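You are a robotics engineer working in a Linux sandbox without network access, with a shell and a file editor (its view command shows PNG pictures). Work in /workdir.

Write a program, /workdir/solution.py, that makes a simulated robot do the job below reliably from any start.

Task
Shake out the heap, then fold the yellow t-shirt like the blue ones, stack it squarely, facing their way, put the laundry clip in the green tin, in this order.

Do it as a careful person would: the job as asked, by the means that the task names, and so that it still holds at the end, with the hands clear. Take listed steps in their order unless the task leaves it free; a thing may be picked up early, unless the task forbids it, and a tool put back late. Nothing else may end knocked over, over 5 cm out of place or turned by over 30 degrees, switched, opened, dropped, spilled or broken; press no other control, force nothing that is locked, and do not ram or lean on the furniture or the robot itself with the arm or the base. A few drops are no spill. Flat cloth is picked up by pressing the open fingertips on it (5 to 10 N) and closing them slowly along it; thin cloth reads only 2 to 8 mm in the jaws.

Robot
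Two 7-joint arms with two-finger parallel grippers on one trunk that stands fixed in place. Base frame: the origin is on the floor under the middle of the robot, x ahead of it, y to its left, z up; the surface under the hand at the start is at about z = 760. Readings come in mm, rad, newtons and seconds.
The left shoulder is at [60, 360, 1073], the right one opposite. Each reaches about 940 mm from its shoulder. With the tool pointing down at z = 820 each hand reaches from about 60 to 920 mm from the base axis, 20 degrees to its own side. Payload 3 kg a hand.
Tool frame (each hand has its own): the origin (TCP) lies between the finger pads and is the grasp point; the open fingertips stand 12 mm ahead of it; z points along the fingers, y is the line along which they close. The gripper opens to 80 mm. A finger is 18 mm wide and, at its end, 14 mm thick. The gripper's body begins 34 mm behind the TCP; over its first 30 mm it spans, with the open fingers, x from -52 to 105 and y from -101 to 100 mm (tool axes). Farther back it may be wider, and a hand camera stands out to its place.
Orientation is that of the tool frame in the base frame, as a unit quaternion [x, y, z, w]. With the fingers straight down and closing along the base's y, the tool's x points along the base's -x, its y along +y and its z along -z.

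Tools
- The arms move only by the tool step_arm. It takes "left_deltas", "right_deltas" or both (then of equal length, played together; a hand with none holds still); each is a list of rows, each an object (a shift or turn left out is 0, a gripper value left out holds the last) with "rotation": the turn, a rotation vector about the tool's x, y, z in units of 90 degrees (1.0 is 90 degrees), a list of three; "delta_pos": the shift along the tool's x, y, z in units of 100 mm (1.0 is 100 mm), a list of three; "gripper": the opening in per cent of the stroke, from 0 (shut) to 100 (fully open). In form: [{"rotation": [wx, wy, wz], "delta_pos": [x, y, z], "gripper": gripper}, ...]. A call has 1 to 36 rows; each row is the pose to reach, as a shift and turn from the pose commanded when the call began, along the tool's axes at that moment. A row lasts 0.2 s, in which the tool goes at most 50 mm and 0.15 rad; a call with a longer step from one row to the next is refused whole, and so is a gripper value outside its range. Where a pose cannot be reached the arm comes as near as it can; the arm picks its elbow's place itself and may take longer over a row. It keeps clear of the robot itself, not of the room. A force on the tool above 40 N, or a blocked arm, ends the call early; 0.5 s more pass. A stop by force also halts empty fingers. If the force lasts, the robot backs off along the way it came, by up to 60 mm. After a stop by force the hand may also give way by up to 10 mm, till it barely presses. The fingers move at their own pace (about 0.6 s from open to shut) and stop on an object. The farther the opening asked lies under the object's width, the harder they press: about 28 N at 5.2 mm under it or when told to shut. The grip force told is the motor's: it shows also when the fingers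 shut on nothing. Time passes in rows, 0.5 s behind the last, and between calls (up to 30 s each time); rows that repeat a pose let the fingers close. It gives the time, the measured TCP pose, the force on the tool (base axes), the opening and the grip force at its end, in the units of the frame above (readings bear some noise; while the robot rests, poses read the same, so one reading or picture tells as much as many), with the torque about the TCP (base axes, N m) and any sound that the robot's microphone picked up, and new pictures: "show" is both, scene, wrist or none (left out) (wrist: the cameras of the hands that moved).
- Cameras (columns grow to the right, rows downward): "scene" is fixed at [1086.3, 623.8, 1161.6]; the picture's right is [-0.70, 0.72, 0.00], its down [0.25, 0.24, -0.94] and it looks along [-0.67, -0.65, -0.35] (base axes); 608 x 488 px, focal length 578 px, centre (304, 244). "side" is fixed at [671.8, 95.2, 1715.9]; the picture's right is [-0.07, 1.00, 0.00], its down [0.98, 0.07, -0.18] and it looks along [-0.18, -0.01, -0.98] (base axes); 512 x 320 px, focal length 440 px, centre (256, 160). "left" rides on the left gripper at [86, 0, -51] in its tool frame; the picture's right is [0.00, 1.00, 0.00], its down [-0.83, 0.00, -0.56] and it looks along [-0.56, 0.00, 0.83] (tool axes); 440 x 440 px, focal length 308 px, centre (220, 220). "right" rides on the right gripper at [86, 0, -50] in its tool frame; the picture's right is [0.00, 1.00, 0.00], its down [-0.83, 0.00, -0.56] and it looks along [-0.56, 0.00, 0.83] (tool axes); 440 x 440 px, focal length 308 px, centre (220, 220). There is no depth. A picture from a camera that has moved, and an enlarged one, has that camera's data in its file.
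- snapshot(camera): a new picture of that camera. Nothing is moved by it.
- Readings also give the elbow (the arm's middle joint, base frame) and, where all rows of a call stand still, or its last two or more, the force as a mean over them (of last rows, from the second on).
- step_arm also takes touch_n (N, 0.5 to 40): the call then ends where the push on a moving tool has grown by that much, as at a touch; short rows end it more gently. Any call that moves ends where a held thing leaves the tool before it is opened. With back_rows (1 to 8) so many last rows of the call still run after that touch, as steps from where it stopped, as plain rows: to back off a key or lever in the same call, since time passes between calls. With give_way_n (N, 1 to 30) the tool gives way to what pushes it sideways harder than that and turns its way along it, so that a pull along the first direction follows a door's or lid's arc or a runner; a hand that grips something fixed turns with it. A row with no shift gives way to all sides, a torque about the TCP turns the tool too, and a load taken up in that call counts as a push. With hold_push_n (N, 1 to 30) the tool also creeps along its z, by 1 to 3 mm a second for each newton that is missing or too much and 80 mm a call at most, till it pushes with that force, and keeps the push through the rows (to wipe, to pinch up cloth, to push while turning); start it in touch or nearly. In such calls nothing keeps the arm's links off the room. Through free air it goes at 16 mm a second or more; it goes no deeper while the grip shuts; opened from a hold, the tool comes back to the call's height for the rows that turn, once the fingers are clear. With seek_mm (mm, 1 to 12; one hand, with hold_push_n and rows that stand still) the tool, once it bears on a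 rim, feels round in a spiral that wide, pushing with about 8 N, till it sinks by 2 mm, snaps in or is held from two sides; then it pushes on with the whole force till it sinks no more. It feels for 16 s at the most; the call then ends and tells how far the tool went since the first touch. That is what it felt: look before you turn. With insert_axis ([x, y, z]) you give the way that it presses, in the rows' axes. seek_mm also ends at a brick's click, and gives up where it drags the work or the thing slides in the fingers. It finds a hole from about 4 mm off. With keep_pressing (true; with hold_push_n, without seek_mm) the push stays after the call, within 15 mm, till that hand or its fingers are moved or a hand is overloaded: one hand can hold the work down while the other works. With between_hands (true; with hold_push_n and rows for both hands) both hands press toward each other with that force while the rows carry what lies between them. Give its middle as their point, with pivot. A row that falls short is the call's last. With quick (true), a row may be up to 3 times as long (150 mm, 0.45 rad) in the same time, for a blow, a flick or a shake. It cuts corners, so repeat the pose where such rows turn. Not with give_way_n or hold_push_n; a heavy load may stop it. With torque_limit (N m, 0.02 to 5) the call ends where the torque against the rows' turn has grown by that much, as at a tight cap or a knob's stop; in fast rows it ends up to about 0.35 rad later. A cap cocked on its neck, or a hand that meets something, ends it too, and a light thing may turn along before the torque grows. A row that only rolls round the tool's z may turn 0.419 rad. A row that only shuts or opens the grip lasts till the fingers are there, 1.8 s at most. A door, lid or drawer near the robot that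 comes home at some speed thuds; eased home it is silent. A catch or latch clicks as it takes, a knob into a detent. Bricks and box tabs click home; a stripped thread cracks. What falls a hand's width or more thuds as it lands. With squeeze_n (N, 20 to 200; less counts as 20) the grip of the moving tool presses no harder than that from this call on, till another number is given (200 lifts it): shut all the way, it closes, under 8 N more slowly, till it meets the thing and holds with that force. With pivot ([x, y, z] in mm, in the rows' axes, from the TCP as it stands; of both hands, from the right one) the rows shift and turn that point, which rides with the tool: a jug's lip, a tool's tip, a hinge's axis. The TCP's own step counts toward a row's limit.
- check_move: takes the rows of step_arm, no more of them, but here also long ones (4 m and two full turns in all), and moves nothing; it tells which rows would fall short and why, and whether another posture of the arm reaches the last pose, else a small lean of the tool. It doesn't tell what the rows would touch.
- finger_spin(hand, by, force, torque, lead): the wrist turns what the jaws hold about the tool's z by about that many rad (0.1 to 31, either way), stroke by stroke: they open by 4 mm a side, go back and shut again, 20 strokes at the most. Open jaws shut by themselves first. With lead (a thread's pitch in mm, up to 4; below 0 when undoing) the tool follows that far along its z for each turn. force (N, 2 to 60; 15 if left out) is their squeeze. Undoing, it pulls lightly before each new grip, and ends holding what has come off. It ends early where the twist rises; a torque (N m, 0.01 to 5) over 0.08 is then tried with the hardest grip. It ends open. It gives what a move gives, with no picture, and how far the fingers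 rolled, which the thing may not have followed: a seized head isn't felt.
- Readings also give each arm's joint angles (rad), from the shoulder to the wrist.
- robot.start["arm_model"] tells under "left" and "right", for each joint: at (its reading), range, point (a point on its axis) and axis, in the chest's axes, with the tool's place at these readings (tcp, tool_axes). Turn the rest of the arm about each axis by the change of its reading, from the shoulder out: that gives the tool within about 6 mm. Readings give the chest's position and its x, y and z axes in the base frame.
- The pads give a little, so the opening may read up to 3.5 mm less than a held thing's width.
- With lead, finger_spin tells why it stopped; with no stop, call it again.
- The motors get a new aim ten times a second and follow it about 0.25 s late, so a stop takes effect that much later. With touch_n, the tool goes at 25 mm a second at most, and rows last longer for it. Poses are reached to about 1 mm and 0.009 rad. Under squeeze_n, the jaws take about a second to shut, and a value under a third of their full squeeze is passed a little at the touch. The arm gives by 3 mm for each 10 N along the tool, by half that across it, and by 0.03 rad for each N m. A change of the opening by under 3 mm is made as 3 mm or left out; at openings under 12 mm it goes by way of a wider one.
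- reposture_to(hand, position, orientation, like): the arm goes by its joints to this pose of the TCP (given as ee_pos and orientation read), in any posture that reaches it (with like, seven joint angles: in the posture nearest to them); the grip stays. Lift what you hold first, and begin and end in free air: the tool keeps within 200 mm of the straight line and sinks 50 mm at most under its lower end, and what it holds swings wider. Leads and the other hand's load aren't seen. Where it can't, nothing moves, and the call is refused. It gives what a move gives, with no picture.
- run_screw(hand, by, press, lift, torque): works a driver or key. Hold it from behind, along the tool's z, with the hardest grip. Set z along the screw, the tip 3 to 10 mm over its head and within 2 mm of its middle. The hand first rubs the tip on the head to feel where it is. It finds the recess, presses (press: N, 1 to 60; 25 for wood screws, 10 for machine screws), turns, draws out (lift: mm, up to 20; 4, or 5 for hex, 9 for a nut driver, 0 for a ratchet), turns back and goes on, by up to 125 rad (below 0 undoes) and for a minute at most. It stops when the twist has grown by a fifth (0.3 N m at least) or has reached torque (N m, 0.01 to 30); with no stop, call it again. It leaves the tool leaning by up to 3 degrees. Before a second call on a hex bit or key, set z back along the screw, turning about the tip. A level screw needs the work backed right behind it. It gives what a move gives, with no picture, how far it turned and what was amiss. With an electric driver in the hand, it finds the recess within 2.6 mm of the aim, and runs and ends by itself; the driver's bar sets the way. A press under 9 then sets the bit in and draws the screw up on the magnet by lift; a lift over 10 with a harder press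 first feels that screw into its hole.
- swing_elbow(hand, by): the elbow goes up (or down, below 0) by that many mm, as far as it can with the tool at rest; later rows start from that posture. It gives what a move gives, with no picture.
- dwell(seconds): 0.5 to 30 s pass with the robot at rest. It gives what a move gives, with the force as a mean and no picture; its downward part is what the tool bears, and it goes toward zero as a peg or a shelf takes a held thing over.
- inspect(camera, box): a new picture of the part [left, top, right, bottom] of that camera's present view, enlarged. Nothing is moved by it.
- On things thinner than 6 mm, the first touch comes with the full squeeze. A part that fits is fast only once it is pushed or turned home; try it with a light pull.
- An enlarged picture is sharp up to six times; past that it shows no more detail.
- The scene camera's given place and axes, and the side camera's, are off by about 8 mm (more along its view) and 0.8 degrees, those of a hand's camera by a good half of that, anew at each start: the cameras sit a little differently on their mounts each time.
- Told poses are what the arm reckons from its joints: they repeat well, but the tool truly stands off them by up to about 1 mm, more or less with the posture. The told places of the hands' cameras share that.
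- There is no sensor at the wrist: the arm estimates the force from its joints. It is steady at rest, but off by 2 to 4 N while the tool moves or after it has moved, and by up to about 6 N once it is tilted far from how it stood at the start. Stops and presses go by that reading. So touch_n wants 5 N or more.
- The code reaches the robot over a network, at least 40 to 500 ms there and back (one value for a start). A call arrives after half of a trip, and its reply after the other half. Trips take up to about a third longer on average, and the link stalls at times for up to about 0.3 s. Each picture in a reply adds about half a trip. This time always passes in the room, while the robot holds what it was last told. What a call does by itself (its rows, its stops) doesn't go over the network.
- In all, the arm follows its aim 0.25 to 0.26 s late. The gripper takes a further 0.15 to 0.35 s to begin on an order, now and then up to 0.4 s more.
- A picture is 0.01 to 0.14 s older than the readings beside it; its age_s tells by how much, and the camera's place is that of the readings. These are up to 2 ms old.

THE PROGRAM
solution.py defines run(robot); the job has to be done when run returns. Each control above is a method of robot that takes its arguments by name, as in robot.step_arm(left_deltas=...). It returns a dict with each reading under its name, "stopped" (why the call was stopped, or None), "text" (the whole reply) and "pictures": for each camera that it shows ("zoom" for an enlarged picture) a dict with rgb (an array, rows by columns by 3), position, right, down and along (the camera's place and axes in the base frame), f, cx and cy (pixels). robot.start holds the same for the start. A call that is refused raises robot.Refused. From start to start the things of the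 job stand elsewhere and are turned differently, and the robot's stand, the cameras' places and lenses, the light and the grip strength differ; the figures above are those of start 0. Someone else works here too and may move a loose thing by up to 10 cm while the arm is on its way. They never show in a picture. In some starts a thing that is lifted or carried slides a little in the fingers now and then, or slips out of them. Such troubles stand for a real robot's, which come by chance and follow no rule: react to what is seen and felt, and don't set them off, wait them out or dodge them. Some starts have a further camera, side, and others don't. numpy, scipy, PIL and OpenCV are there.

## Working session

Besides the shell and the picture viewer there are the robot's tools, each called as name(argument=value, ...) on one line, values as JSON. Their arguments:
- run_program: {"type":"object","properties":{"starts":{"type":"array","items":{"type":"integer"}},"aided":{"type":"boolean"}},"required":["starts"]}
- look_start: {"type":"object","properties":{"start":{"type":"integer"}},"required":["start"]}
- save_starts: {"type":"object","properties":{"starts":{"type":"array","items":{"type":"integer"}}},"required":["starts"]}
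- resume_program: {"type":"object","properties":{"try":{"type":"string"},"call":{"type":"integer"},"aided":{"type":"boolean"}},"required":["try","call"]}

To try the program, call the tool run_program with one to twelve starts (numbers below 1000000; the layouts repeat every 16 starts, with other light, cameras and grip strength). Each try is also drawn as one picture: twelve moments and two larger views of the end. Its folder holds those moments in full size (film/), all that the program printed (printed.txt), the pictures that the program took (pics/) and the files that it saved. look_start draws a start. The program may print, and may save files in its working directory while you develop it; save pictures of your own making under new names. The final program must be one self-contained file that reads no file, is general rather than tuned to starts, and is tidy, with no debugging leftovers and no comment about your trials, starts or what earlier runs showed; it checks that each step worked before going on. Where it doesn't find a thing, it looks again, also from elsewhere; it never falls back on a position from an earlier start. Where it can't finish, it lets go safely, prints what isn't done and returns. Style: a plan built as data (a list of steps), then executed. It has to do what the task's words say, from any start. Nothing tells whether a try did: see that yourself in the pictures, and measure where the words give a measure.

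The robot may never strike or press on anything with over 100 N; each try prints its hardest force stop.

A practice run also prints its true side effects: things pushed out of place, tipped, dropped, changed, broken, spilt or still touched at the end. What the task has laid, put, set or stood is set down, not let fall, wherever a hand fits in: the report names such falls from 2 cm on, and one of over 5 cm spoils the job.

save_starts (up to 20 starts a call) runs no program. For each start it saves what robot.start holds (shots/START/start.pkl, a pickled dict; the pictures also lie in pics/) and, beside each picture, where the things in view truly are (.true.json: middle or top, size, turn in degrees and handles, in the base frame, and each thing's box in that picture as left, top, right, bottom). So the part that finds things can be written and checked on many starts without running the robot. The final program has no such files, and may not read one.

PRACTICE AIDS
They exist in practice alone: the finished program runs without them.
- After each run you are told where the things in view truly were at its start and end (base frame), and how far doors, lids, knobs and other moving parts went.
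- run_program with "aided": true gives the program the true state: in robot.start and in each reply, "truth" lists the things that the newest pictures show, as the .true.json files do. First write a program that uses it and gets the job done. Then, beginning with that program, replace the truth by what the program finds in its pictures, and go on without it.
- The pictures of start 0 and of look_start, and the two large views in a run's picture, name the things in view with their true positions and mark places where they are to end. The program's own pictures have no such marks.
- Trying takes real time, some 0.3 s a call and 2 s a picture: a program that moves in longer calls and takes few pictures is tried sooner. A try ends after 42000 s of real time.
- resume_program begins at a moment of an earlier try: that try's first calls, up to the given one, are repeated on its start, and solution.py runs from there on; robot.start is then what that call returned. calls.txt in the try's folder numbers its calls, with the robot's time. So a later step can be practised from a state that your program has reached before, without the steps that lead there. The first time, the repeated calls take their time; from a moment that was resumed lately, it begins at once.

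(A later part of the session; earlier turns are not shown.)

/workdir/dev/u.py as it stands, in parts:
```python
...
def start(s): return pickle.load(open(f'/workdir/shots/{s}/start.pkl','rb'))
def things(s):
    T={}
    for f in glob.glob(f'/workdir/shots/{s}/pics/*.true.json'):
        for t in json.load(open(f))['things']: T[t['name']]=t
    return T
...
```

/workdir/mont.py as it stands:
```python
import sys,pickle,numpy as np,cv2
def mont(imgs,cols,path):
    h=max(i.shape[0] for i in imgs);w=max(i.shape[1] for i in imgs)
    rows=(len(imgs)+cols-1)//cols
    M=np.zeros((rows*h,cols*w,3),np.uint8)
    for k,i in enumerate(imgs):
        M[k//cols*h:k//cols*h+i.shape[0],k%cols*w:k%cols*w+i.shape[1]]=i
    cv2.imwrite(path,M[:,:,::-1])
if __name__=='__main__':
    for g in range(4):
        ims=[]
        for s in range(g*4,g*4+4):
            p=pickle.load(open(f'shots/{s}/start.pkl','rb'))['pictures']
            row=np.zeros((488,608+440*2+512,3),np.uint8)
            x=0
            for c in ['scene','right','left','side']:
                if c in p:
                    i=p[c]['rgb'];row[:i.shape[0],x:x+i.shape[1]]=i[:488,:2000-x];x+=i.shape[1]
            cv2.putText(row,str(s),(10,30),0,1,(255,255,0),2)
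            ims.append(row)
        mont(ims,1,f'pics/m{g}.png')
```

```bash
cd /workdir; cat dev/e11.py; echo ------; cat dev/e12.py; echo -----; cat dev/e10.py
```

```text
EDGE=553.0
X,Y,Z=np.eye(3)
class Lost(Exception): pass
def flat(v): return np.array([v[0],v[1],0.])
def heading(deg): return np.array([np.cos(np.radians(deg)),np.sin(np.radians(deg)),0.])
class Job:
    def __init__(s,robot):
        s.b=Arms(robot); s.robot=robot; s.T={}
        s.k=k=int(robot.start['left_ee_pos'][0]*10)+int(robot.start['right_ee_pos'][0]*10)
        s.span=(400,430)[k%2]; s.sv=(105,130)[k//2%2]; s.diag=(0,45)[k//4%2]
        note('var',s.span,s.sv,s.diag)
        s.grid=Grid(480,1080,-520,700); s.learn()
    def learn(s):
        for t in s.b.now.get('truth') or []:
            s.T['low' if t['name']=='folded blue t-shirt' and t['centre'][2]<790 else t['name']]=t
    def own(s):
        s.learn(); t=s.T['yellow t-shirt']; return np.array(t['own_corners']),np.array(t['neck'])
    def free(s,*way,**k): return s.b.go(*way,step=90,turn=.3,quick=True,**k)
    def look(s,y,x=670,tag='look',z=TABLE+4):
        b=s.b
        s.free({h:to(flat(b.aim[h])+Z*max(b.aim[h][2],900)) for h in HANDS},
               {h:to([x,y+SIDE[h]*165,1080],-90*SIDE[h],0,80,0) for h in HANDS},{'rows':1},show='wrist',tag=tag)
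        s.learn()
        M=[s.grid.warp(b.now['pictures'][h],yellow(b.now['pictures'][h])*255,z)>127 for h in HANDS]
        return M[0]&M[1]
    def grasp_tip(s,h,mask,tip,gap):
        G=s.grid
        D=cv2.distanceTransform(mask.astype(np.uint8),cv2.DIST_L2,3)*G.cell
        C=G.xy[(np.linalg.norm(G.xy-tip[:2],axis=2)<70)&(D>0)]
        best=None
        for dev in range(-40,41,10):
            yaw=-90*SIDE[h]+dev
            c=tool_axes(yaw)[:2,1]*(gap/2+7)
            ok=np.minimum(G.at(D,C+c),G.at(D,C-c))
            cost=np.linalg.norm(C-tip[:2],axis=1)+6*np.maximum(0,7-ok)+abs(dev)*.15
            i=np.argmin(cost)
            if best is None or cost[i]<best[0]: best=(cost[i],C[i],yaw)
        note('grasp_tip',h,np.round(tip),best)
        return best[1:]
    def pinch(s,P,gap,force=7,extra=0):
        b=s.b
        at=lambda z:{h:to([g[0][0],g[0][1],z],g[1],g[2],gap,0) for h,g in P.items()}
        if not s.free(at(TABLE+170),{**at(TABLE+70),'step':50},{**at(TABLE+21+extra),'step':25},tag='over'): raise Lost('blocked')
        b.go(*[{h:to(grip=g) for h in P} for g in (gap,gap,0)],hold_push_n=force,show='wrist',tag='pinched')
        s.holds(*P)
    def holds(s,*hs):
        for h in hs:
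            if s.b.opening(h)<0.8: raise Lost(h+' is empty')
    def both(s,x,y,z,d,yaw=None,pitch=None,grip=None):
        return {h:to([x,y+SIDE[h]*d/2,z],None if yaw is None else -90*SIDE[h],pitch,grip) for h in HANDS}
    def shake(s,amp,n=2,**k):
        P={h:s.b.aim[h][:3].copy() for h in HANDS}
        s.b.go(*[{h:to(P[h]+np.array(amp)*q) for h in HANDS} for q in [1,0]*n+[0]],step=140,turn=.43,quick=True,tag='shaken',**k)
        s.holds(*HANDS)
    def sleeves(s):
        b=s.b; y0=s.y0=s.T['yellow t-shirt']['centre'][1]
        m=s.look(y0,700)
        t=s.T.get('shallow wicker basket'); s.rim=t['centre'][1]+112 if t else y0-250
        s.mid=y0-20; note('rim',s.rim)
        P=s.grid.xy[m]; best=max((np.ptp(P@heading(a)[:2]),a) for a in range(50,131,5)); u=heading(best[1])[:2]
        s.pinch({h:(*s.grasp_tip(h,m,P[np.argmax(P@u*SIDE[h])],40),10) for h in HANDS},40,7,3)
        d=np.linalg.norm(b.pos('left')-b.pos('right'))
        b.go({h:to(b.aim[h][:3]+Z*130+Y*SIDE[h]*20) for h in HANDS},s.both(660,s.mid,1050,330,1,0),s.both(520,s.mid,1170,s.span),step=70,turn=.3,quick=True,tag='hang')
        s.shake((40,0,-70),3,show='both')
        s.trail(s.span,835,900,250)
    def trail(s,d,x,z,end):
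        b=s.b; at=lambda x,z,d=d,g=None:s.both(x,s.mid,z,d,None,None,g)
        b.go({**at(495,z+60),'step':80},at(680,z-20),at(x,z),step=55,quick=True,tag='trail',show='both')
        b.go(at(x-10,820,end),at(x-10,820,end,45),{**at(x-10,900,end),'step':40},tag='let go')
    def hems(s):
        b=s.b; m=s.look(s.mid); O,N=s.own()
        H=sorted(O[:2],key=lambda p:-p[1]); w=flat(H[0]-H[1]); note('hem',np.linalg.norm(w))
        if np.linalg.norm(w)<200 or max(H[0][2],H[1][2])>790 or min(H[0][2],H[1][2])<750: raise Lost('hem not flat')
        w=unit(w); a=np.array([w[1],-w[0],0]); ang=np.degrees(np.arctan2(a[1],a[0]))
        P={h:(p+a*30-w*SIDE[h]*20,-90*SIDE[h]+ang,0) for h,p in zip(HANDS,H)}
        s.pinch(P,36)
        d=np.clip(np.linalg.norm(b.pos('left')-b.pos('right')),240,255)
        b.go({h:to(b.aim[h][:3]+Z*100) for h in HANDS},s.both(620,s.mid,1100,d,1,0),s.both(500,s.mid,1210,d),step=70,turn=.3,quick=True,tag='hang')
        s.shake((40,0,-60),2,show='both')
        s.trail(d,865,930,d)
    def shoulders(s):
        b=s.b; m=s.look(s.mid); O,N=s.own()
        up=O[1][1]>O[0][1]; note('faceup',up)
        if not 555<N[0]<700 or N[2]>785: raise Lost('neck not flat')
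        C=s.grid.xy[m]; P={}
        for h in HANDS:
            y=N[1]+SIDE[h]*s.sv; x=C[abs(C[:,1]-y)<6,0].min()
            P[h]=([max(x,N[0]+5)+30,y],-90*SIDE[h],0)
        note(P); s.pinch(P,36)
        d=2*s.sv
        b.go({h:to(b.aim[h][:3]+Z*100) for h in HANDS},s.both(620,s.mid,1100,d,1,0),s.both(560,s.mid,1220,d),step=70,turn=.3,quick=True,tag='hang')
        s.shake((30,0,-60),2,show='both')
        far='left' if up else 'right'
        yf=max(min(s.y0-80,-75),s.rim+25); xc=668; note('yf',yf)
        def pair(x,y,z,t=90,grip=None):
            r=-t*SIDE[far]; u=heading(90+r)*d/2
            return {h:to(np.array([x,y,z])+u*SIDE[h],-90*SIDE[h]+r,0 if h==far else 8*t/90,grip) for h in HANDS}
        turn=[pair(560+(xc-560)*k,s.mid+(yf+215-s.mid)*k,1220-60*k,90*k) for k in (.25,.5,.75,1)]
        way=[pair(xc,yf+190,TABLE+355),pair(xc,yf+70,TABLE+255),pair(xc,yf+25,TABLE+185)]
        end=[pair(xc+s.diag,yf+90,TABLE+115),pair(xc+s.diag*.3,yf+155,TABLE+42),{**pair(xc,yf+170,TABLE+23),'step':12}]
        check(b,'fold',*turn,*way,*end)
        if not b.go(*turn,{'rows':2},step=45,turn=.14,show='both',tag='turned'): raise Lost('blocked')
        joints(b)
        b.go(*way,step=35,show='both',tag='apex')
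        b.go(*end,step=30,show='both',tag='folded')
        b.go({h:to(grip=26) for h in HANDS},{**pair(xc,yf+182,TABLE+42),'step':12},pair(xc,yf+185,TABLE+130),tag='released')
        s.free({h:to(b.aim[h][:3]+Y*SIDE[h]*170+Z*80) for h in HANDS},tag='apart'); joints(b)
        s.yf=yf
    def cfold(s):
        b=s.b; m=s.look(s.yf+110,680,'half',TABLE+8); O,N=s.own(); C=s.grid.xy[m]; joints(b)
        fold=[C[abs(C[:,0]-N[0]-v)<8,1].min() for v in (-80,0,80)]; note('length',N[1]+12-np.array(fold))
        yl=N[1]-38; yr=fold[2]+26; d=yl-yr; x=N[0]+88; y=(yl+yr)/2; note('apart',d)
        xc,yc=690,s.yf+115
        def pair(x,y,z,t,grip=None):
            u=heading(90-t)*d/2; k=t/90
            return {h:to(np.array([x,y,z])+u*SIDE[h],-90*SIDE[h]-t,p0[h]+(p1[h]-p0[h])*k,grip) for h in HANDS}
        p1={'left':0,'right':0}
        for q in (5,10,15,20,25):
            p0={'left':q,'right':q}
            if check(b,f'down {q}',pair(x,y,930,0),pair(x,y,775,0),pair(x-60,y,1150,0)): break
        s.pinch({h:(t['p'],t['yaw'],t['pitch']) for h,t in pair(x,y,0,0).items()},60,10,6)
        xm=xc-114+26+d/2
        b.go(pair(x,y,810,0),pair(x-80,y,1000,0),pair(x-100,y,1160,0),step=45,tag='hang')
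        s.shake((0,0,-50),1,show='both')
        for q in (15,22,30,38):
            p1={'left':3,'right':q}
            turn=[pair(x-100+(xm-x+100)*k,y+(yc-90-y)*k,1160-30*k,90*k) for k in (.25,.5,.75,1)]
            way=[pair(xm,yc-60,TABLE+320,90),pair(xm,yc+65,TABLE+220,90),pair(xm,yc+75,TABLE+175,90)]
            end=[pair(xm,yc-72,TABLE+40,90),{**pair(xm,yc-88,TABLE+28,90),'step':12}]
            if check(b,f'lay {q}',*turn,*way,*end): break
        b.go(*turn,{'rows':2},step=35,show='both',tag='turned'); joints(b)
        b.go(*way,step=30,show='both',tag='apex')
        b.go(*end,step=30,show='both',tag='laid')
        b.go({h:to(grip=28) for h in HANDS},{**pair(xm,yc-100,TABLE+48,90),'step':12},pair(xm,yc-105,TABLE+140,90),tag='released')
        s.free({h:to(b.aim[h][:3]+Y*SIDE[h]*170+Z*80) for h in HANDS},tag='apart')
        s.look(yc,690,'packet',TABLE+15); b.picture('scene'); note(s.T['yellow t-shirt'])
def run(robot):
    s=Job(robot)
    try:
        s.sleeves(); s.hems(); s.shoulders(); s.cfold()
    except Lost as e: note('LOST',e)
------

X,Y,Z=np.eye(3)
def flat(v): return np.array([v[0],v[1],0.])
def heading(deg): return np.array([np.cos(np.radians(deg)),np.sin(np.radians(deg)),0.])
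def pair(x,y,z,d,t=0,pitch=(0,0),tilt=(0,0),grip=None):
    u=heading(90-t)*d/2
    return {h:to(np.array([x,y,z])+u*SIDE[h],-90*SIDE[h]-t,pitch[i],grip,tilt[i]*SIDE[h]) for i,h in enumerate(HANDS)}
def run(robot):
    b=Arms(robot); y0=round(truth(b)['centre'][1]/50)*50; UP=130
    k=int(robot.start['left_ee_pos'][0]*10)+int(robot.start['right_ee_pos'][0]*10)
    pn,tn,tf=((15,30,20),(25,40,25))[k%2]; note('var',y0,pn,tn,tf)
    free=lambda *w,**k: b.go(*w,step=90,turn=.3,quick=True,**k)
    mid=y0-40; yf=min(y0-65,-55); yc=yf+357
    def test(tag,make,d):
        ok=[check(b,f'{tag} -{m}',*make(d-m)) for m in (0,40)]
        r=b.go(*make(d),step=40,tag=tag); joints(b); return r
    def apart():
        free({h:to(b.aim[h][:3]+Y*SIDE[h]*170+Z*60) for h in HANDS},{h:to([650,mid+SIDE[h]*165,1080],-90*SIDE[h],0,10,0) for h in HANDS},tag='apart'); joints(b)
    free({h:to([650,mid+SIDE[h]*165,1080],-90*SIDE[h],0,10,0) for h in HANDS},tag='look')
    for s in (1,-1):
        o=lambda far,near:(far,near)[::s]
        free(pair(660,mid,1030,260),tag='hang')
        test(f'turn{s}',lambda d:[pair(655,mid+(yf+235-mid)*q,1030-40*q,d,90*s*q,o(0,pn*q),o(tf*min(1,1.5*q),-tn*min(1,1.5*q))) for q in (.25,.5,.75,1)],260)
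        test(f'lay{s}',lambda d:[pair(655,yf+130,900,d,90*s,o(0,pn),o(tf,-tn*.7)),pair(655,yf+40,850,d,90*s,o(0,pn+5),o(10,-5)),pair(655,yf,840+(y0<-50)*0,d,90*s,o(0,pn+5),o(5,0))],260)
        apart()
    for pl,pr in ((15,-8),(22,-8),(30,-8),(38,-8)):
        if check(b,f'C {pl} {pr}',pair(743,yf+100,1000,300,0,(pl,pr)),pair(743,yf+100,900,145,0,(pl,pr)),pair(743,yf+100,780,145,0,(pl,pr))): break
    pl+=8
    free(pair(743,yf+100,1000,300,0,(pl,pr)),pair(743,yf+100,930,145,0,(pl,pr)),tag='C'); joints(b)
    test('C up',lambda d:[pair(650,yf+100,1150,d,0,(15,15))],145)
    xm=683
    test('turnC',lambda d:[pair(650+(xm-650)*q,yf+100+(yc-80-yf-100)*q,1160,d,90*q,(15-5*q,15+pn*.6*q),(tf*.6*min(1,1.5*q),-(tn+10)*min(1,1.5*q))) for q in (.25,.5,.75,1)],145)
    P=(10,15+pn*.6)
    test('apex',lambda d:[pair(xm,yc+35,1040,d,90,P,(tf*.6,-tn-10)),pair(xm,yc+80,1000,d,90,P,(tf*.6,-tn-10))],145)
    test('end',lambda d:[pair(xm,yc-70,880,d,90,P,(5,-tn-5)),pair(xm,yc-90,870,d,90,P,(0,-tn))],145)
    apart()
-----

Z=np.array([0,0,1.]); X=np.array([1.,0,0]); Y=np.array([0,1.,0])
def flat(v): return np.array([v[0],v[1],0.])
def run(robot):
    b=Arms(robot); T={}
    G=Grid(480,1080,-400,700)
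    free=lambda *w,**k: b.go(*w,step=90,turn=.3,quick=True,**k)
    def own():
        t=truth(b); return np.array(t['own_corners']),np.array(t['neck'])
    def learn():
        for t in b.now.get('truth') or []:
            T['low' if t['name']=='folded blue t-shirt' and t['centre'][2]<790 else t['name']]=t
    def close(hs,gap,F=7):
        b.go(*[{h:to(grip=g) for h in hs} for g in (gap,gap,0)],hold_push_n=F,show='none',tag='pinched')
    def pinch(P,gap,extra=0):
        at=lambda z:{h:to([g[0],g[1],z],g[2],g[3],gap) for h,g in P.items()}
        free(at(TABLE+150),{**at(TABLE+70),'step':45},{**at(TABLE+21+extra),'step':25},tag='over')
        close(P,gap)
    def view(tag,y=120,z=770,x=640):
        free({h:to(flat(b.aim[h])+Z*max(b.aim[h][2],900)) for h in HANDS},{'left':to([x,y,1080],0,0,80),'right':to([600,-280,1080],0,0,80)},show='both',tag=tag)
        learn(); pic=b.now['pictures']['left']
        return G.xy[G.warp(pic,yellow(pic)*255,z)>127]
    rim=-117
    pinch({'left':(606,267,-90,0),'right':(600,-78,90,-15)},36)
    d=344; yh=rim+58
    at=lambda x,z,p=None:{'left':to([x,yh+d,z]),'right':to([x,yh,z],None,p)}
    b.go(at(600,830),at(600,980),at(490,1130),at(520,1070),at(490,1130),{'rows':1},step=80,turn=.3,quick=True,tag='hang')
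    b.go({**at(490,880),'step':80},at(600,820),at(760,850),{**at(860,910),'step':35},step=50,quick=True,tag='dragged')
    b.go(at(800,945),at(755,940),step=30,tag='apex')
    b.go(at(590,795),{**at(574,782),'step':12},step=30,tag='laid')
    b.go({h:to(grip=24) for h in HANDS},{**at(564,800),'step':12},at(564,850),tag='released')
    M=view('strip')
    O,N=own(); k=np.sign(N[1]-O[:2,1].mean()); yf=N[1]-k*222
    xs=M[abs(M[:,1]-yf)<15,0]; x0,x1=xs.min(),xs.max(); note('strip',x0,x1,M[:,1].min(),M[:,1].max(),'fold',yf)
    near='left' if k>0 else 'right'; far=OTHER[near]

    xc=(x0+x1)/2; half=(x1-x0)/2-26
    def pair(x,y,z,t,pn,pf,skew=0,spread=0,tilt=(0,0),grip=None,half=half):
        a=np.radians(t)*SIDE[far]; u=np.array([np.cos(a),np.sin(a),0])*half; c=np.array([x,y,z]); tl=dict(zip(HANDS,tilt))
        return {near:to(c-u+Y*SIDE[near]*spread,(t+skew)*SIDE[far],pn,grip,tl[near]*SIDE[near]),far:to(c+u+Y*SIDE[far]*spread,(t-180)*SIDE[far],pf,grip,tl[far]*SIDE[far])}
    free({h:to([620,yf+SIDE[h]*250,1000],-45*SIDE[h],0,60) for h in HANDS},tag='ready'); joints(b)
    yp=rim+122
    for pn,pf,sk in ((25,5,12),(30,5,12),(35,5,12),(35,5,20),(42,5,20),(50,5,20)):
        down=[pair(xc,yf,900,0,pn,pf,sk,150),pair(xc,yf,830,0,pn,pf,sk),pair(xc,yf,788,0,pn,pf,sk)]
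        if check(b,f'down {pn} {pf} {sk}',*down,pair(xc,yf,775,0,pn,pf,sk),pair(xc-15,yf,1010,0,pn,pf,sk)): break
    down[2][near]['p']=down[2][near]['p']-X*5
    free(down[0],{**down[1],'step':45},{**down[2],'step':25},tag='over'); joints(b)
    close(HANDS,60,10)
    b.go(pair(xc,yf,800,0,pn,pf,sk),pair(xc-15,yf,1010,0,pn,pf,sk),step=35,show='both',tag='up'); joints(b)
    E={'left':25,'right':0}
    turn=[pair(xc-15,yf+(yp-yf)*k,1010,90*k,pn+(E[near]-pn)*k*k,pf+(E[far]-pf)*k,sk*(1-k)) for k in (.25,.5,.75,1)]
    check(b,'turn',*turn)
    b.go(*turn,step=30,show='both',tag='turned'); joints(b)
    S=lambda x,z,tilt=(0,0),g=None:pair(x,yp,z,90,E[near],E[far],0,0,tilt,g)
    way=[S(762,1005,(15,15)),S(760,972,(20,20)),S(562,800,(50,30)),{**S(532,776,(60,32)),'step':12}]
    check(b,'lay',*way)
    b.go(*way[:2],{'rows':1},step=30,show='both',tag='touch')
    b.go(*way[2:],step=30,show='both',tag='packet laid'); joints(b)
    hold=b.aim['left'].copy(); back=-b.rot('left')[:,2]*55
    b.go({'left':to(grip=40)},{'left':to(hold[:3]+back),'step':15},show='both',tag='released')
    def look(tag,x,y):
        free({'left':to([x,y,1080],0,0,80,0)},show='both',tag=tag); learn()
    free({'left':to(hold[:3]+back+[0,80,120])})
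    look('packet',640,yp+130); joints(b)
    look('pile',720,400)
    c=T['laundry clip']; tin=T['green tin']
    yaw=(c['yaw']+90+30)%180-90-30; p=flat(c['centre'])
    free({'left':to(p+Z*900,yaw,0,55)},{'left':to(p+Z*810),'step':45},{'left':to(p+Z*775),'step':18},tag='over clip')
    b.go({'left':to(grip=0)},tag='clip')
    q=flat(tin['centre'])+Y*150
    free({'left':to(p+Z*880),'step':45},{'left':to(q+Z*880,0)},{'left':to(q+Z*810),'step':45},{'left':to(q+Z*777),'step':15},tag='clip down')
    b.go({'left':to(grip=55)},{'left':to(q+Z*880)},tag='clip aside')
    def state(tag):
        learn(); note(tag,[(n[:11],[int(v) for v in T[n]['centre']],T[n]['yaw']) for n in ('folded blue t-shirt','low','flat wooden tray','green tin')])
    def slide(goal,gyaw,via,pitch):
        t=T['flat wooden tray']; c=flat(t['centre']); yaw=t['yaw']+90
        e=lambda a:np.array([np.cos(np.radians(a)),np.sin(np.radians(a)),0])
        r=134+12*np.sin(np.radians(pitch)); p=c-e(yaw)*r
        free({'left':to(p+Z*900,yaw,pitch,80)},{'left':to(p+Z*825),'step':40},{'left':to(p+Z*790),'step':15},show='both',tag='over rim')
        b.go({'left':to(),'rows':3},hold_push_n=22,tag='pressed')
        z=b.aim['left'][2]
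        b.go({'left':to(flat(via)-e(yaw)*r+Z*z)},{'left':to(flat(goal)-e(gyaw)*r+Z*z,gyaw)},step=18,hold_push_n=22,show='both',tag='slid'); state('slid')
        free({'left':to(b.aim['left'][:3]+Z*80-X*10),'step':30},{'left':to([max(640,goal[0]-70),goal[1],1080],0,0)},show='both',tag='look'); state('after')
    state('before'); home=dict(T['flat wooden tray']); hc=flat(home['centre'])
    goal=np.array([700,yp+238,0.])
    slide(goal,-4,[hc[0],hc[1]-130],4)
    free({'left':to(hold[:3]+back+[0,80,120],hold[3],hold[4],66,hold[5])},{'left':to(hold[:3]+back+[0,0,-5]),'step':45},{'left':to(hold[:3]+[-3,0,-6]),'step':20},show='both',tag='at edge')
    b.go({'left':to(hold[:3],grip=0)},{'left':to(grip=0)},show='wrist',tag='regripped'); joints(b)
    b.go(S(562,805,(50,30)),S(700,960,(35,25)),S(690,1060,(30,25)),step=30,show='both',tag='up')
    t=T['folded blue t-shirt']; c=flat(t['centre']); a=t['yaw']+90; e=np.array([np.cos(np.radians(a)),np.sin(np.radians(a)),0]); top=806
    def P(s,z,tilt,g=None):
        q=c+e*s; n=np.array([-e[1],e[0],0])
        return {h:to(q+n*SIDE[h]*half+Z*z,a-90*SIDE[h],{'left':18,'right':8}[h],g,tilt*SIDE[h]) for h in HANDS}
    way=[P(0,1060,35),P(112,1050,55),P(112,top+212,55)]
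    check(b,'pile',*way,P(-98,top+32,45))
    b.go(*way,{'rows':1},step=30,show='both',tag='touch')
    b.go(P(-75,top+50,45),{**P(-98,top+32,45),'step':12},step=25,show='both',tag='on pile')
    b.go(P(-98,top+32,45,22),{**P(-135,top+55,45),'step':12},P(-150,top+100,45),tag='released')
    free({h:to([560,c[1]+SIDE[h]*200,980],-45*SIDE[h],0,None,0) for h in HANDS})
    view('result',c[1],820); state('stacked')
    slide(hc,home['yaw']+90,[hc[0],hc[1]-130],15)
    note(truth(b))
```

```bash
cd /workdir; cat dev/v.py; echo -----; cat dev/u.py; echo ----; cat dev/fake.py; echo ----; cat dev/t3.py; ls runs* tries* 2>/dev/null | head -50; nproc
```

```text
# v.py run starts tag[:index] kind cols : montage of the pictures taken at the logged tag
from u import *
from t3 import parse
def groups(run):
    G={}
    for f in sorted(glob.glob(run+'/pics/*.json')):
        if 'true' not in f: G.setdefault(int(f.split('/')[-1][:3]),{})[f[:-5].split('_')[-1]]=f[:-5]
    return G
def tcp(f):
    p=json.load(open(f+'.json')); d,a=np.array(p['down']),np.array(p['along'])
    return np.array(p['position'])-86*(-.826*d-.564*a)+51*(-.564*d+.826*a)
def shots(run):
    P=parse(run); out=[]; k=0
    for n,g in sorted(groups(run).items()):
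        cs=[c for c in g if c in('left','right')]
        if n==0 or not cs: continue
        E=[max(np.linalg.norm(tcp(g[c])-d[c[0].upper()]) for c in cs) for d in P]
        c=[j for j in range(k,len(P)) if E[j]<4.5]
        if not c: continue
        j=c[0]
        if j+1<len(P) and E[j+1]<4.5 and P[j+1]['tag'].startswith(('shaken','pinched')): j+=1
        out.append((P[j],g)); k=j+1
    return out
def top(g,d,box,z=764,res=1.3,marks=True):
    x0,x1,y0,y1=box; ims=[]; cs=[c for c in ('left','right') if c in g]
    for c in cs: ims.append(ortho(load(g[c]),x0,x1,y0,y1,z,res))
    im=ims[0].copy()
    if len(ims)>1:
        w=int((y1-(d['L'][1]+d['R'][1])/2)/res); im[:,w:]=ims[1][:,w:]*(np.median(ims[0])/max(np.median(ims[1]),1))**0
    im=np.clip(im*1.35,0,255).astype(np.uint8)
    for x in range(int(np.ceil(x0/100)*100),int(x1),100): r=int((x1-x)/res); cv2.line(im,(0,r),(8,r),(255,255,255)); cv2.putText(im,str(x),(8,r+4),0,.35,(0,255,255))
    for y in range(int(np.ceil(y0/100)*100),int(y1),100): c=int((y1-y)/res); cv2.line(im,(c,0),(c,8),(255,255,255)); cv2.putText(im,str(y),(c-8,18),0,.35,(0,255,255))
    if marks and 'own' in d:
        for n,q in zip(('H1','H2','S1','S2','N'),d['own']+[d['neck']]):
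            u,v=int((y1-q[1])/res),int((x1-q[0])/res); cv2.circle(im,(u,v),2,(0,255,255),-1); cv2.putText(im,n,(u+3,v),0,.4,(255,255,255))
    return im
if __name__=='__main__':
    run,tags,kind,cols=sys.argv[1],sys.argv[2].split(','),sys.argv[3],int(sys.argv[4]); ims=[]
    res=float(sys.argv[5]) if len(sys.argv)>5 else 1.4
    for r in sorted(glob.glob(f'/workdir/runs/{run}_start*'),key=lambda r:int(r.split('start')[1])):
        if len(sys.argv)>6 and r.split('start')[1] not in sys.argv[6].split(','): continue
        S=shots(r)
        for t in tags:
            t,_,i=t.partition(':'); L=[s for s in S if s[0]['tag'].replace(' FAIL','')==t]
            if i: L=L[int(i):][:1]
            for d,g in L:
                y=(d['L'][1]+d['R'][1])/2
                if kind=='top': im=top(g,d,(520,930,y-280,y+280),res=res)
                elif kind in g: im=np.clip(load(g[kind])['rgb']*1.2,0,255).astype(np.uint8); im=cv2.resize(im,None,fx=1/res,fy=1/res,interpolation=cv2.INTER_AREA)
                else: continue
                cv2.putText(im,f"{r.split('start')[1]} {t} {d['t']:.0f}",(40,im.shape[0]-6),0,.55,(255,60,60),2); ims.append(im)
    mont(ims,cols,'/workdir/pics/a.png'); print(len(ims))
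-----
import json,glob,pickle,cv2,numpy as np,sys
sys.path.insert(0,'/workdir')
from mont import mont
def load(f):
    f=f[:-4] if f.endswith('.png') else f
    p=json.load(open(f+'.json'))
    for k in ('position','right','down','along'): p[k]=np.array(p[k])
    p['rgb']=cv2.imread(f+'.png')[:,:,::-1].copy()
    return p
def start(s): return pickle.load(open(f'/workdir/shots/{s}/start.pkl','rb'))
def things(s):
    T={}
    for f in glob.glob(f'/workdir/shots/{s}/pics/*.true.json'):
        for t in json.load(open(f))['things']: T[t['name']]=t
    return T
def proj(p,P):
    d=np.asarray(P,float)-p['position']; z=d@p['along']
    return np.stack([p['cx']+p['f']*(d@p['right'])/z,p['cy']+p['f']*(d@p['down'])/z],-1)
def ortho(p,x0,x1,y0,y1,z=760,res=1.0):
    X,Y=np.meshgrid(np.arange(x1,x0,-res),np.arange(y1,y0,-res),indexing='ij')
    uv=proj(p,np.stack([X,Y,np.full_like(X,z)],-1)).astype(np.float32)
    return cv2.remap(p['rgb'],uv[...,0]-.5,uv[...,1]-.5,cv2.INTER_CUBIC)
----
# kinematic dry run: checks row limits and reach, with pictures taken from a saved start
import sys,numpy as np,pickle,json,glob,os
from scipy.spatial.transform import Rotation as Rot
from u import *
class Fake:
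    class Refused(Exception): pass
    def __init__(s,n):
        s.start=start(n); s.start['truth']=list(things(n).values()); s.st=dict(s.start); s.calls=0; s.n=n; s.k=1 if n%2 else -1
    def step_arm(s,left_deltas=None,right_deltas=None,quick=False,show='none',**k):
        s.calls+=1
        st=dict(s.st); n=0
        if left_deltas and right_deltas: assert len(left_deltas)==len(right_deltas)
        for h,D in (('left',left_deltas),('right',right_deltas)):
            if not D: continue
            assert 1<=len(D)<=36; n=len(D)
            p0=np.array(st[h+'_ee_pos']);R0=Rot.from_quat(st[h+'_orientation']); lp,lr=np.zeros(3),Rot.identity()
            for r in D:
                p=np.array(r['delta_pos'])*100;R=Rot.from_rotvec(np.array(r['rotation'])*np.pi/2)
                assert np.linalg.norm(p-lp)<=(150 if quick else 50),(p,lp); assert (lr.inv()*R).magnitude()<=(.45 if quick else .15)
                lp,lr=p,R
                if G['stretch'](h,p0+R0.apply(p),(R0*R).as_matrix())>716: print('far',s.calls,h,(p0+R0.apply(p)).round())
                if 'gripper' in r: st[h+'_opening']=max(5,r['gripper']*.8)
            st[h+'_ee_pos']=list(p0+R0.apply(lp)); st[h+'_orientation']=list((R0*lr).as_quat())
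        st.setdefault('x',0); st['time']+=n*.2+.7; s.st=st; s.render(); return st
    def render(s):
        st=s.st; st['pictures']=dict(st['pictures']); y0=things(s.n)['yellow t-shirt']['centre'][1]
        half=[(0,0),(-12,59),(40,145),(115,250),(191,194),(178,150),(400,145)]
        pts=half+[(a,-v) for a,v in half[::-1]]
        k=s.k; P=np.array([[max(700+v,555),y0-25+k*(195-a),764] for a,v in pts])
        for h in ('left','right'):
            R=Rot.from_quat(st[h+'_orientation']).as_matrix(); p=np.array(st[h+'_ee_pos'])
            pic={'position':p+R@[86,0,-51],'right':R[:,1],'down':R@[-.826,0,-.564],'along':R@[-.564,0,.826],'f':308.5,'cx':220.,'cy':220.}
            im=np.full((440,440,3),(110,90,65),np.uint8)
            if p[2]>950: cv2.fillPoly(im,[proj(pic,P).clip(-3000,3000).astype(np.int32)],(150,105,33))
            pic['rgb']=im; st['pictures'][h]=pic
        O=[[590,y0-160,762],[590,y0+120,762]][::k]
        st['truth']=[t for t in s.start['truth'] if t['name'] not in('yellow t-shirt','folded blue t-shirt')]+[{'name':'yellow t-shirt','centre':[700,y0,770],'own_corners':O+O,'neck':[650,y0-25 if s.calls<24 else min(y0+130,135),762],'lies_open':.9,'top_z':780},{'name': 'folded blue t-shirt', 'centre': [850.0, y0+280, 795.0], 'size': [189.0, 229.0, 21.0], 'yaw': -87.0, 'tilt': 0, 'foot_top_z': [785.0, 806.0]},{'name': 'folded blue t-shirt', 'centre': [850.0, y0+280, 774.0],'yaw':-90},{'name':'flat wooden tray','centre':[850,y0+280,764],'yaw':-90}]
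    def snapshot(s,camera): return s.st
    def check_move(s,**k): return {'text':'every row is in reach'}
    def __getattr__(s,n): return lambda **k: s.st
if __name__=='__main__':
    os.makedirs('/tmp/fk',exist_ok=True); os.chdir('/tmp/fk')
    if os.path.exists('log.txt'): os.remove('log.txt')
    G={}; exec(open('/workdir/solution.py').read(),G)
    for n in map(int,sys.argv[1:]):
        f=Fake(n); G['run'](f); print(n,'calls',f.calls,'time',f.st['time'])
----
from u import *
import re,ast
def parse(run):
    L=open(run+'/log.txt').read().split('\n'); out=[]
    for i,l in enumerate(L):
        m=re.match(r'(\S.*?)\s+t=([\d.]+)',l)
        if m:
            d={'tag':m.group(1),'t':float(m.group(2))}
            d['L']=ast.literal_eval(re.search(r'L (\[.*?\])',l).group(1)); d['R']=ast.literal_eval(re.search(r'R (\[.*?\])',l).group(1))
            if 'own' in L[i+1]:
                d['own']=ast.literal_eval(re.search(r'own (\[\[.*?\]\])',L[i+1]).group(1)); d['neck']=ast.literal_eval(re.search(r'neck (\[.*?\])',L[i+1]).group(1))
            out.append(d)
    return out
if __name__=='__main__':
  for name,tag,idx in (('a','line',0),('b','look',1)):
    ims=[]
    for s in (0,1,2,3,5,8,9,10,12):
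        run=f'/workdir/runs/005_start{s}'; P=parse(run)
        d=[p for p in P if p['tag']==tag][idx]
        best=None
        for f in glob.glob(run+'/pics/*t.json'):
            p=json.load(open(f)); h='L' if 'left' in f else 'R'
            if d[h][2]<1000: continue
            e=np.linalg.norm(np.array(p['position'])-d[h]-np.array([0,86 if h=='L' else -86,51]))
            if best is None or e<best[0]: best=(e,f)
        p=load(best[1][:-5]); im=np.clip(p['rgb']*1.3,0,255).astype(np.uint8)
        for n,c in zip(('H1','H2','S1','S2','N'),d['own']+[d['neck']]):
            u,v=proj(p,c).astype(int); cv2.circle(im,(u,v),3,(0,255,255),-1); cv2.putText(im,n,(u+3,v),0,.45,(255,255,255))
        cv2.putText(im,str(s),(5,20),0,.7,(255,0,0),2); ims.append(im[:380])
    mont(ims,5,f'/workdir/pics/{name}.png')
if __name__=="__main__": a=cv2.imread('/workdir/pics/a.png');b=cv2.imread('/workdir/pics/b.png')
if __name__=="__main__": cv2.imwrite('/workdir/pics/a.png',cv2.resize(np.vstack([a,b]),None,fx=.85,fy=.85,interpolation=cv2.INTER_AREA))
runs:
002_start6
003_start0
004_start0
004_start11
004_start2
004_start5
005_start0
005_start1
005_start10
005_start12
005_start2
005_start3
005_start4
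005_start5
005_start8
005_start9
006_start0
006_start1
006_start10
006_start11
006_start2
006_start3
006_start4
006_start5
006_start6
006_start7
006_start8
006_start9
007_start4
008_start10
009_start4
010_start10
010_start4
010_start6
010_start8
011_start4
012_start4
013_start1
013_start10
013_start15
013_start4
013_start6
013_start8
014_start4
015_start0
015_start1
015_start10
015_start11
015_start12
2
```

```bash
cd /workdir/dev; python3 v.py 015 look:1 top 4 1.4; cp ../pics/a.png ../pics/b.png; python3 v.py 015 look:2 top 4 1.4; cat ../runs/015_start1/log.txt | cut -c1-220; sed -n 1,60p ../runs/015_start1/calls.txt | cut -c1-160
```

```text
10
9
var 430 105 0
look      t=2.3 real=10 L [700, 268, 1079] 80.1 [-1, -1, -1] R [700, -62, 1080] 80.1 [-3, -2, 1] 
      own [[645, 103, 762], [700, 110, 761], [739, 9, 761], [664, 175, 761]] neck [796, 83, 762] open 0.19 top 884.0
rim -151.0
grasp_tip left [642. 192.] (np.float64(24.2602916254693), array([656., 176.]), -70.0)
grasp_tip right [762.   8.] (np.float64(20.992422502470642), array([758.,  24.]), 120.0)
over      t=4.5 real=39 L [655, 176, 785] 40.0 [-1, 0, -1] R [758, 24, 785] 40.0 [-2, 0, 2] 
      own [[645, 103, 761], [700, 110, 761], [739, 9, 761], [663, 174, 761]] neck [796, 83, 762] open 0.19 top 882.0
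pinched   t=10.6 real=383 L [656, 174, 779] 7.1 [-2, -1, 8] R [758, 26, 777] 3.1 [0, -1, 7] 
      own [[645, 103, 762], [700, 110, 761], [742, 10, 761], [658, 171, 760]] neck [796, 83, 762] open 0.18 top 878.0
hang      t=13.1 real=490 L [523, 298, 1167] 6.8 [0, -5, -2] R [521, -133, 1166] 2.6 [1, 2, 1] 
      own [[448, 261, 907], [461, -28, 899], [536, -120, 1142], [515, 301, 1137]] neck [512, 115, 1060] open 0.26 top 1176.0
shaken    t=15.1 real=561 L [521, 298, 1170] 6.8 [-1, -6, -2] R [519, -134, 1169] 2.6 [0, 4, 2] 
      own [[494, 273, 898], [485, -29, 899], [531, -120, 1145], [514, 302, 1139]] neck [532, 114, 1065] open 0.22 top 1169.0
trail     t=18.0 real=652 L [835, 298, 898] 6.8 [-2, -4, -2] R [834, -131, 898] 2.6 [-3, 3, 2] 
      own [[635, 273, 762], [662, -45, 767], [848, -117, 874], [827, 302, 867]] neck [839, 115, 791] open 0.5 top 897.0
let go    t=20.4 real=752 L [825, 210, 894] 44.9 [0, 0, 0] R [825, -42, 897] 45.2 [-2, -1, 0] 
      own [[638, 274, 763], [662, -45, 767], [820, -92, 764], [826, 240, 786]] neck [824, 117, 762] open 0.51 top 817.0
look      t=22.2 real=781 L [672, 249, 1077] 79.7 [-1, -2, -2] R [670, -83, 1079] 80.1 [-4, 0, 2] 
      own [[638, 274, 763], [662, -45, 767], [820, -92, 764], [826, 240, 786]] neck [824, 117, 762] open 0.51 top 817.0
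hem 319.9015473548073
over FAIL t=24.5 real=812 L [671, 258, 784] 35.9 [-2, -3, 4] R [690, -23, 782] 36.4 [0, 0, -1] stopped in row 6 (left hand): the force on the tool passed its limit at 52 N (the readings are from after the stop); the comm
      own [[640, 275, 763], [661, -48, 766], [820, -92, 764], [826, 240, 786]] neck [824, 117, 762] open 0.51 top 817.0
LOST blocked
1 2.3 s step_arm
2 4.5 s step_arm
3 10.6 s step_arm
4 13.1 s step_arm
5 15.1 s step_arm
6 18.0 s step_arm
7 20.4 s step_arm
8 22.2 s step_arm
9 24.5 s step_arm
```

View /workdir/pics/b.png

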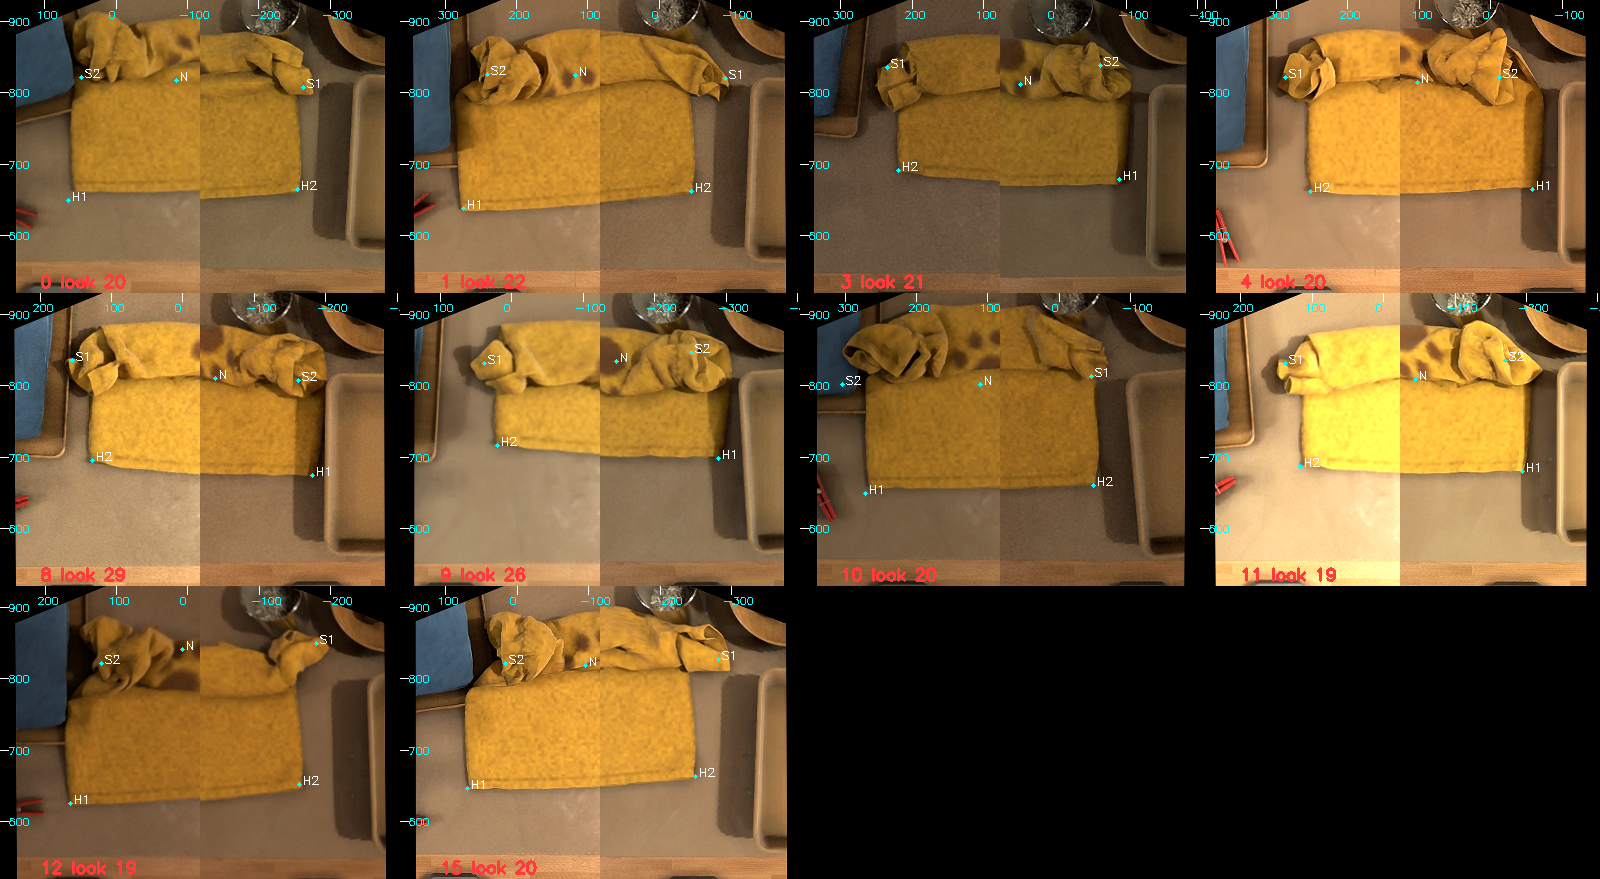

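View /workdir/pics/a.png

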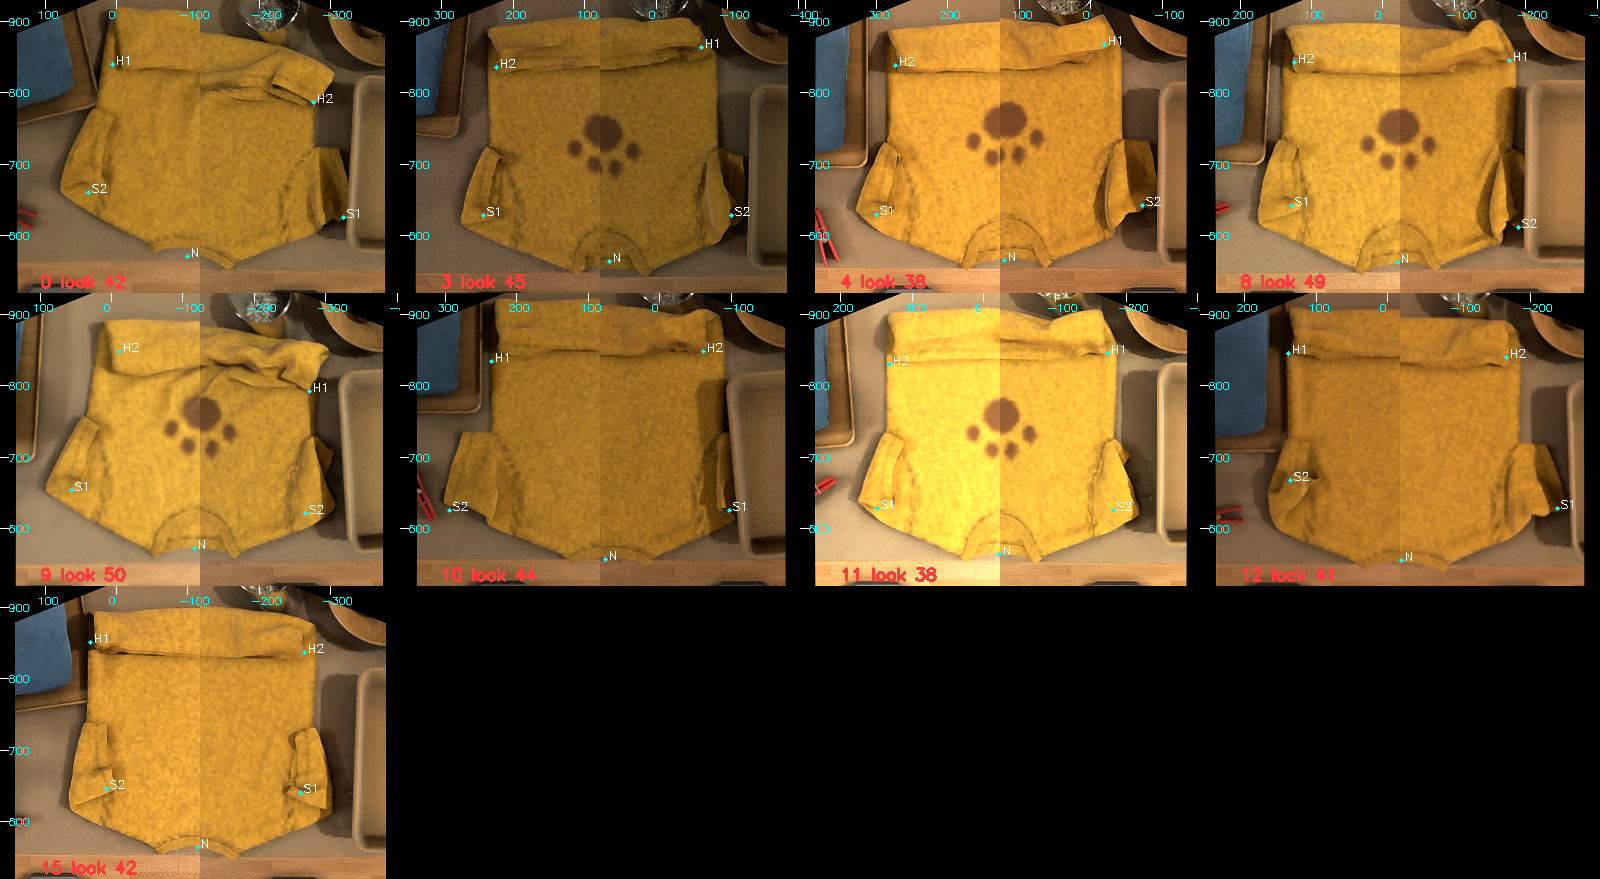

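View /workdir/start0/pics/000_side.png

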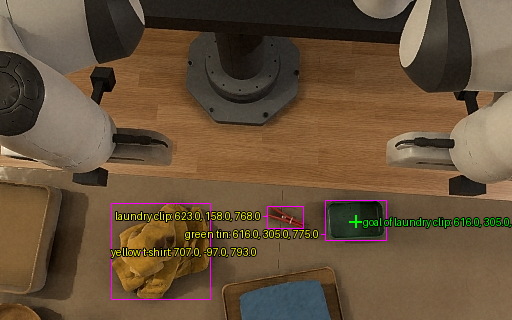

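```bash
cd /workdir/dev; python3 v.py 015 shaken:1 scene 4 1.5; python3 - <<'E'
from u import *
for s in range(16):
    T=things(s); st=start(s)
    f=lambda n:(' '.join('%5d'%v for v in T[n]['centre'][:2])+' %4d'%T[n].get('yaw',0)) if n in T else '       -        '
    print('%2d'%s,'heap',f('yellow t-shirt')[:11],'| tin',f('green tin'),'| clip',f('laundry clip'),'| pile',f('folded blue t-shirt'),'| tray',f('flat wooden tray'),'| bask',f('shallow wicker basket'),'| scene',np.round(st['pictures']['scene']['position']), 'side' in st['pictures'])
print(set(n for s in range(16) for n in things(s)))
E
```

```text
9
 0 heap   707   -97 | tin   616   305  -84 | clip   623   158   70 | pile        -         | tray        -         | bask        -         | scene [1086.  624. 1162.] True
 1 heap   707   103 | tin   623   522 -101 | clip   634   349  124 | pile   823   384  -87 | tray        -         | bask   684  -263  -92 | scene [ 264. 1394. 1162.] True
 2 heap   703    97 | tin   632   501  -82 | clip   600   375  159 | pile        -         | tray        -         | bask        -         | scene [1257.  583. 1182.] True
 3 heap   703    97 | tin   644   549  -97 | clip   633   417 -175 | pile        -         | tray        -         | bask        -         | scene [ 118. 1018. 1118.] True
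 4 heap   703   147 | tin   625   527  -99 | clip   599   377   18 | pile        -         | tray        -         | bask   681  -227  -90 | scene [1222. -589. 1267.] True
 5 heap   707   103 | tin   630   549 -109 | clip   636   346   55 | pile        -         | tray        -         | bask   684  -293  -91 | scene [1333.  465. 1217.] True
 6 heap   707   -97 | tin   626   349  -83 | clip   628   133   81 | pile   849   153 -101 | tray   846   164  -99 | bask   691  -488  -90 | scene [ 141.  764. 1229.] True
 7 heap   703    97 | tin   640   515  -86 | clip   608   394  -72 | pile        -         | tray        -         | bask        -         | scene [1207.  736. 1077.] True
 8 heap   703    -3 | tin   620   398  -93 | clip   635   252  -72 | pile   836   279  -92 | tray        -         | bask   686  -345  -91 | scene [1265. -178. 1109.] True
 9 heap   703  -103 | tin   621   321  -96 | clip   600   187  -81 | pile        -         | tray        -         | bask   694  -465  -87 | scene [1228.  420. 1178.] True
10 heap   707   103 | tin   630   487  -84 | clip   642   338 -153 | pile        -         | tray        -         | bask        -         | scene [ 365. 1002. 1193.] True
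11 heap   703    -3 | tin   636   411  -86 | clip   649   250  -60 | pile        -         | tray        -         | bask   700  -382  -90 | scene [1247.  510. 1218.] True
12 heap   707     3 | tin   629   415  -94 | clip   620   243   95 | pile        -         | tray        -         | bask        -         | scene [ 803. -497. 1220.] True
13 heap   703    97 | tin   619   523  -82 | clip   641   361   75 | pile        -         | tray        -         | bask        -         | scene [  70.  916. 1176.] True
14 heap   703    -3 | tin   619   437  -88 | clip   624   270   92 | pile        -         | tray        -         | bask   694  -363  -86 | scene [ 706.  933. 1248.] True
15 heap   707   -97 | tin   671   296 -100 | clip   600   171  -88 | pile        -         | tray        -         | bask   682  -474  -92 | scene [1273.  354. 1167.] True
{'nut bowl', 'flat wooden tray', 'shallow wicker basket', 'tee tin', 'cup of rice', 'yellow t-shirt', 'folded blue t-shirt', 'laundry clip', 'walnut', 'green tin'}
```

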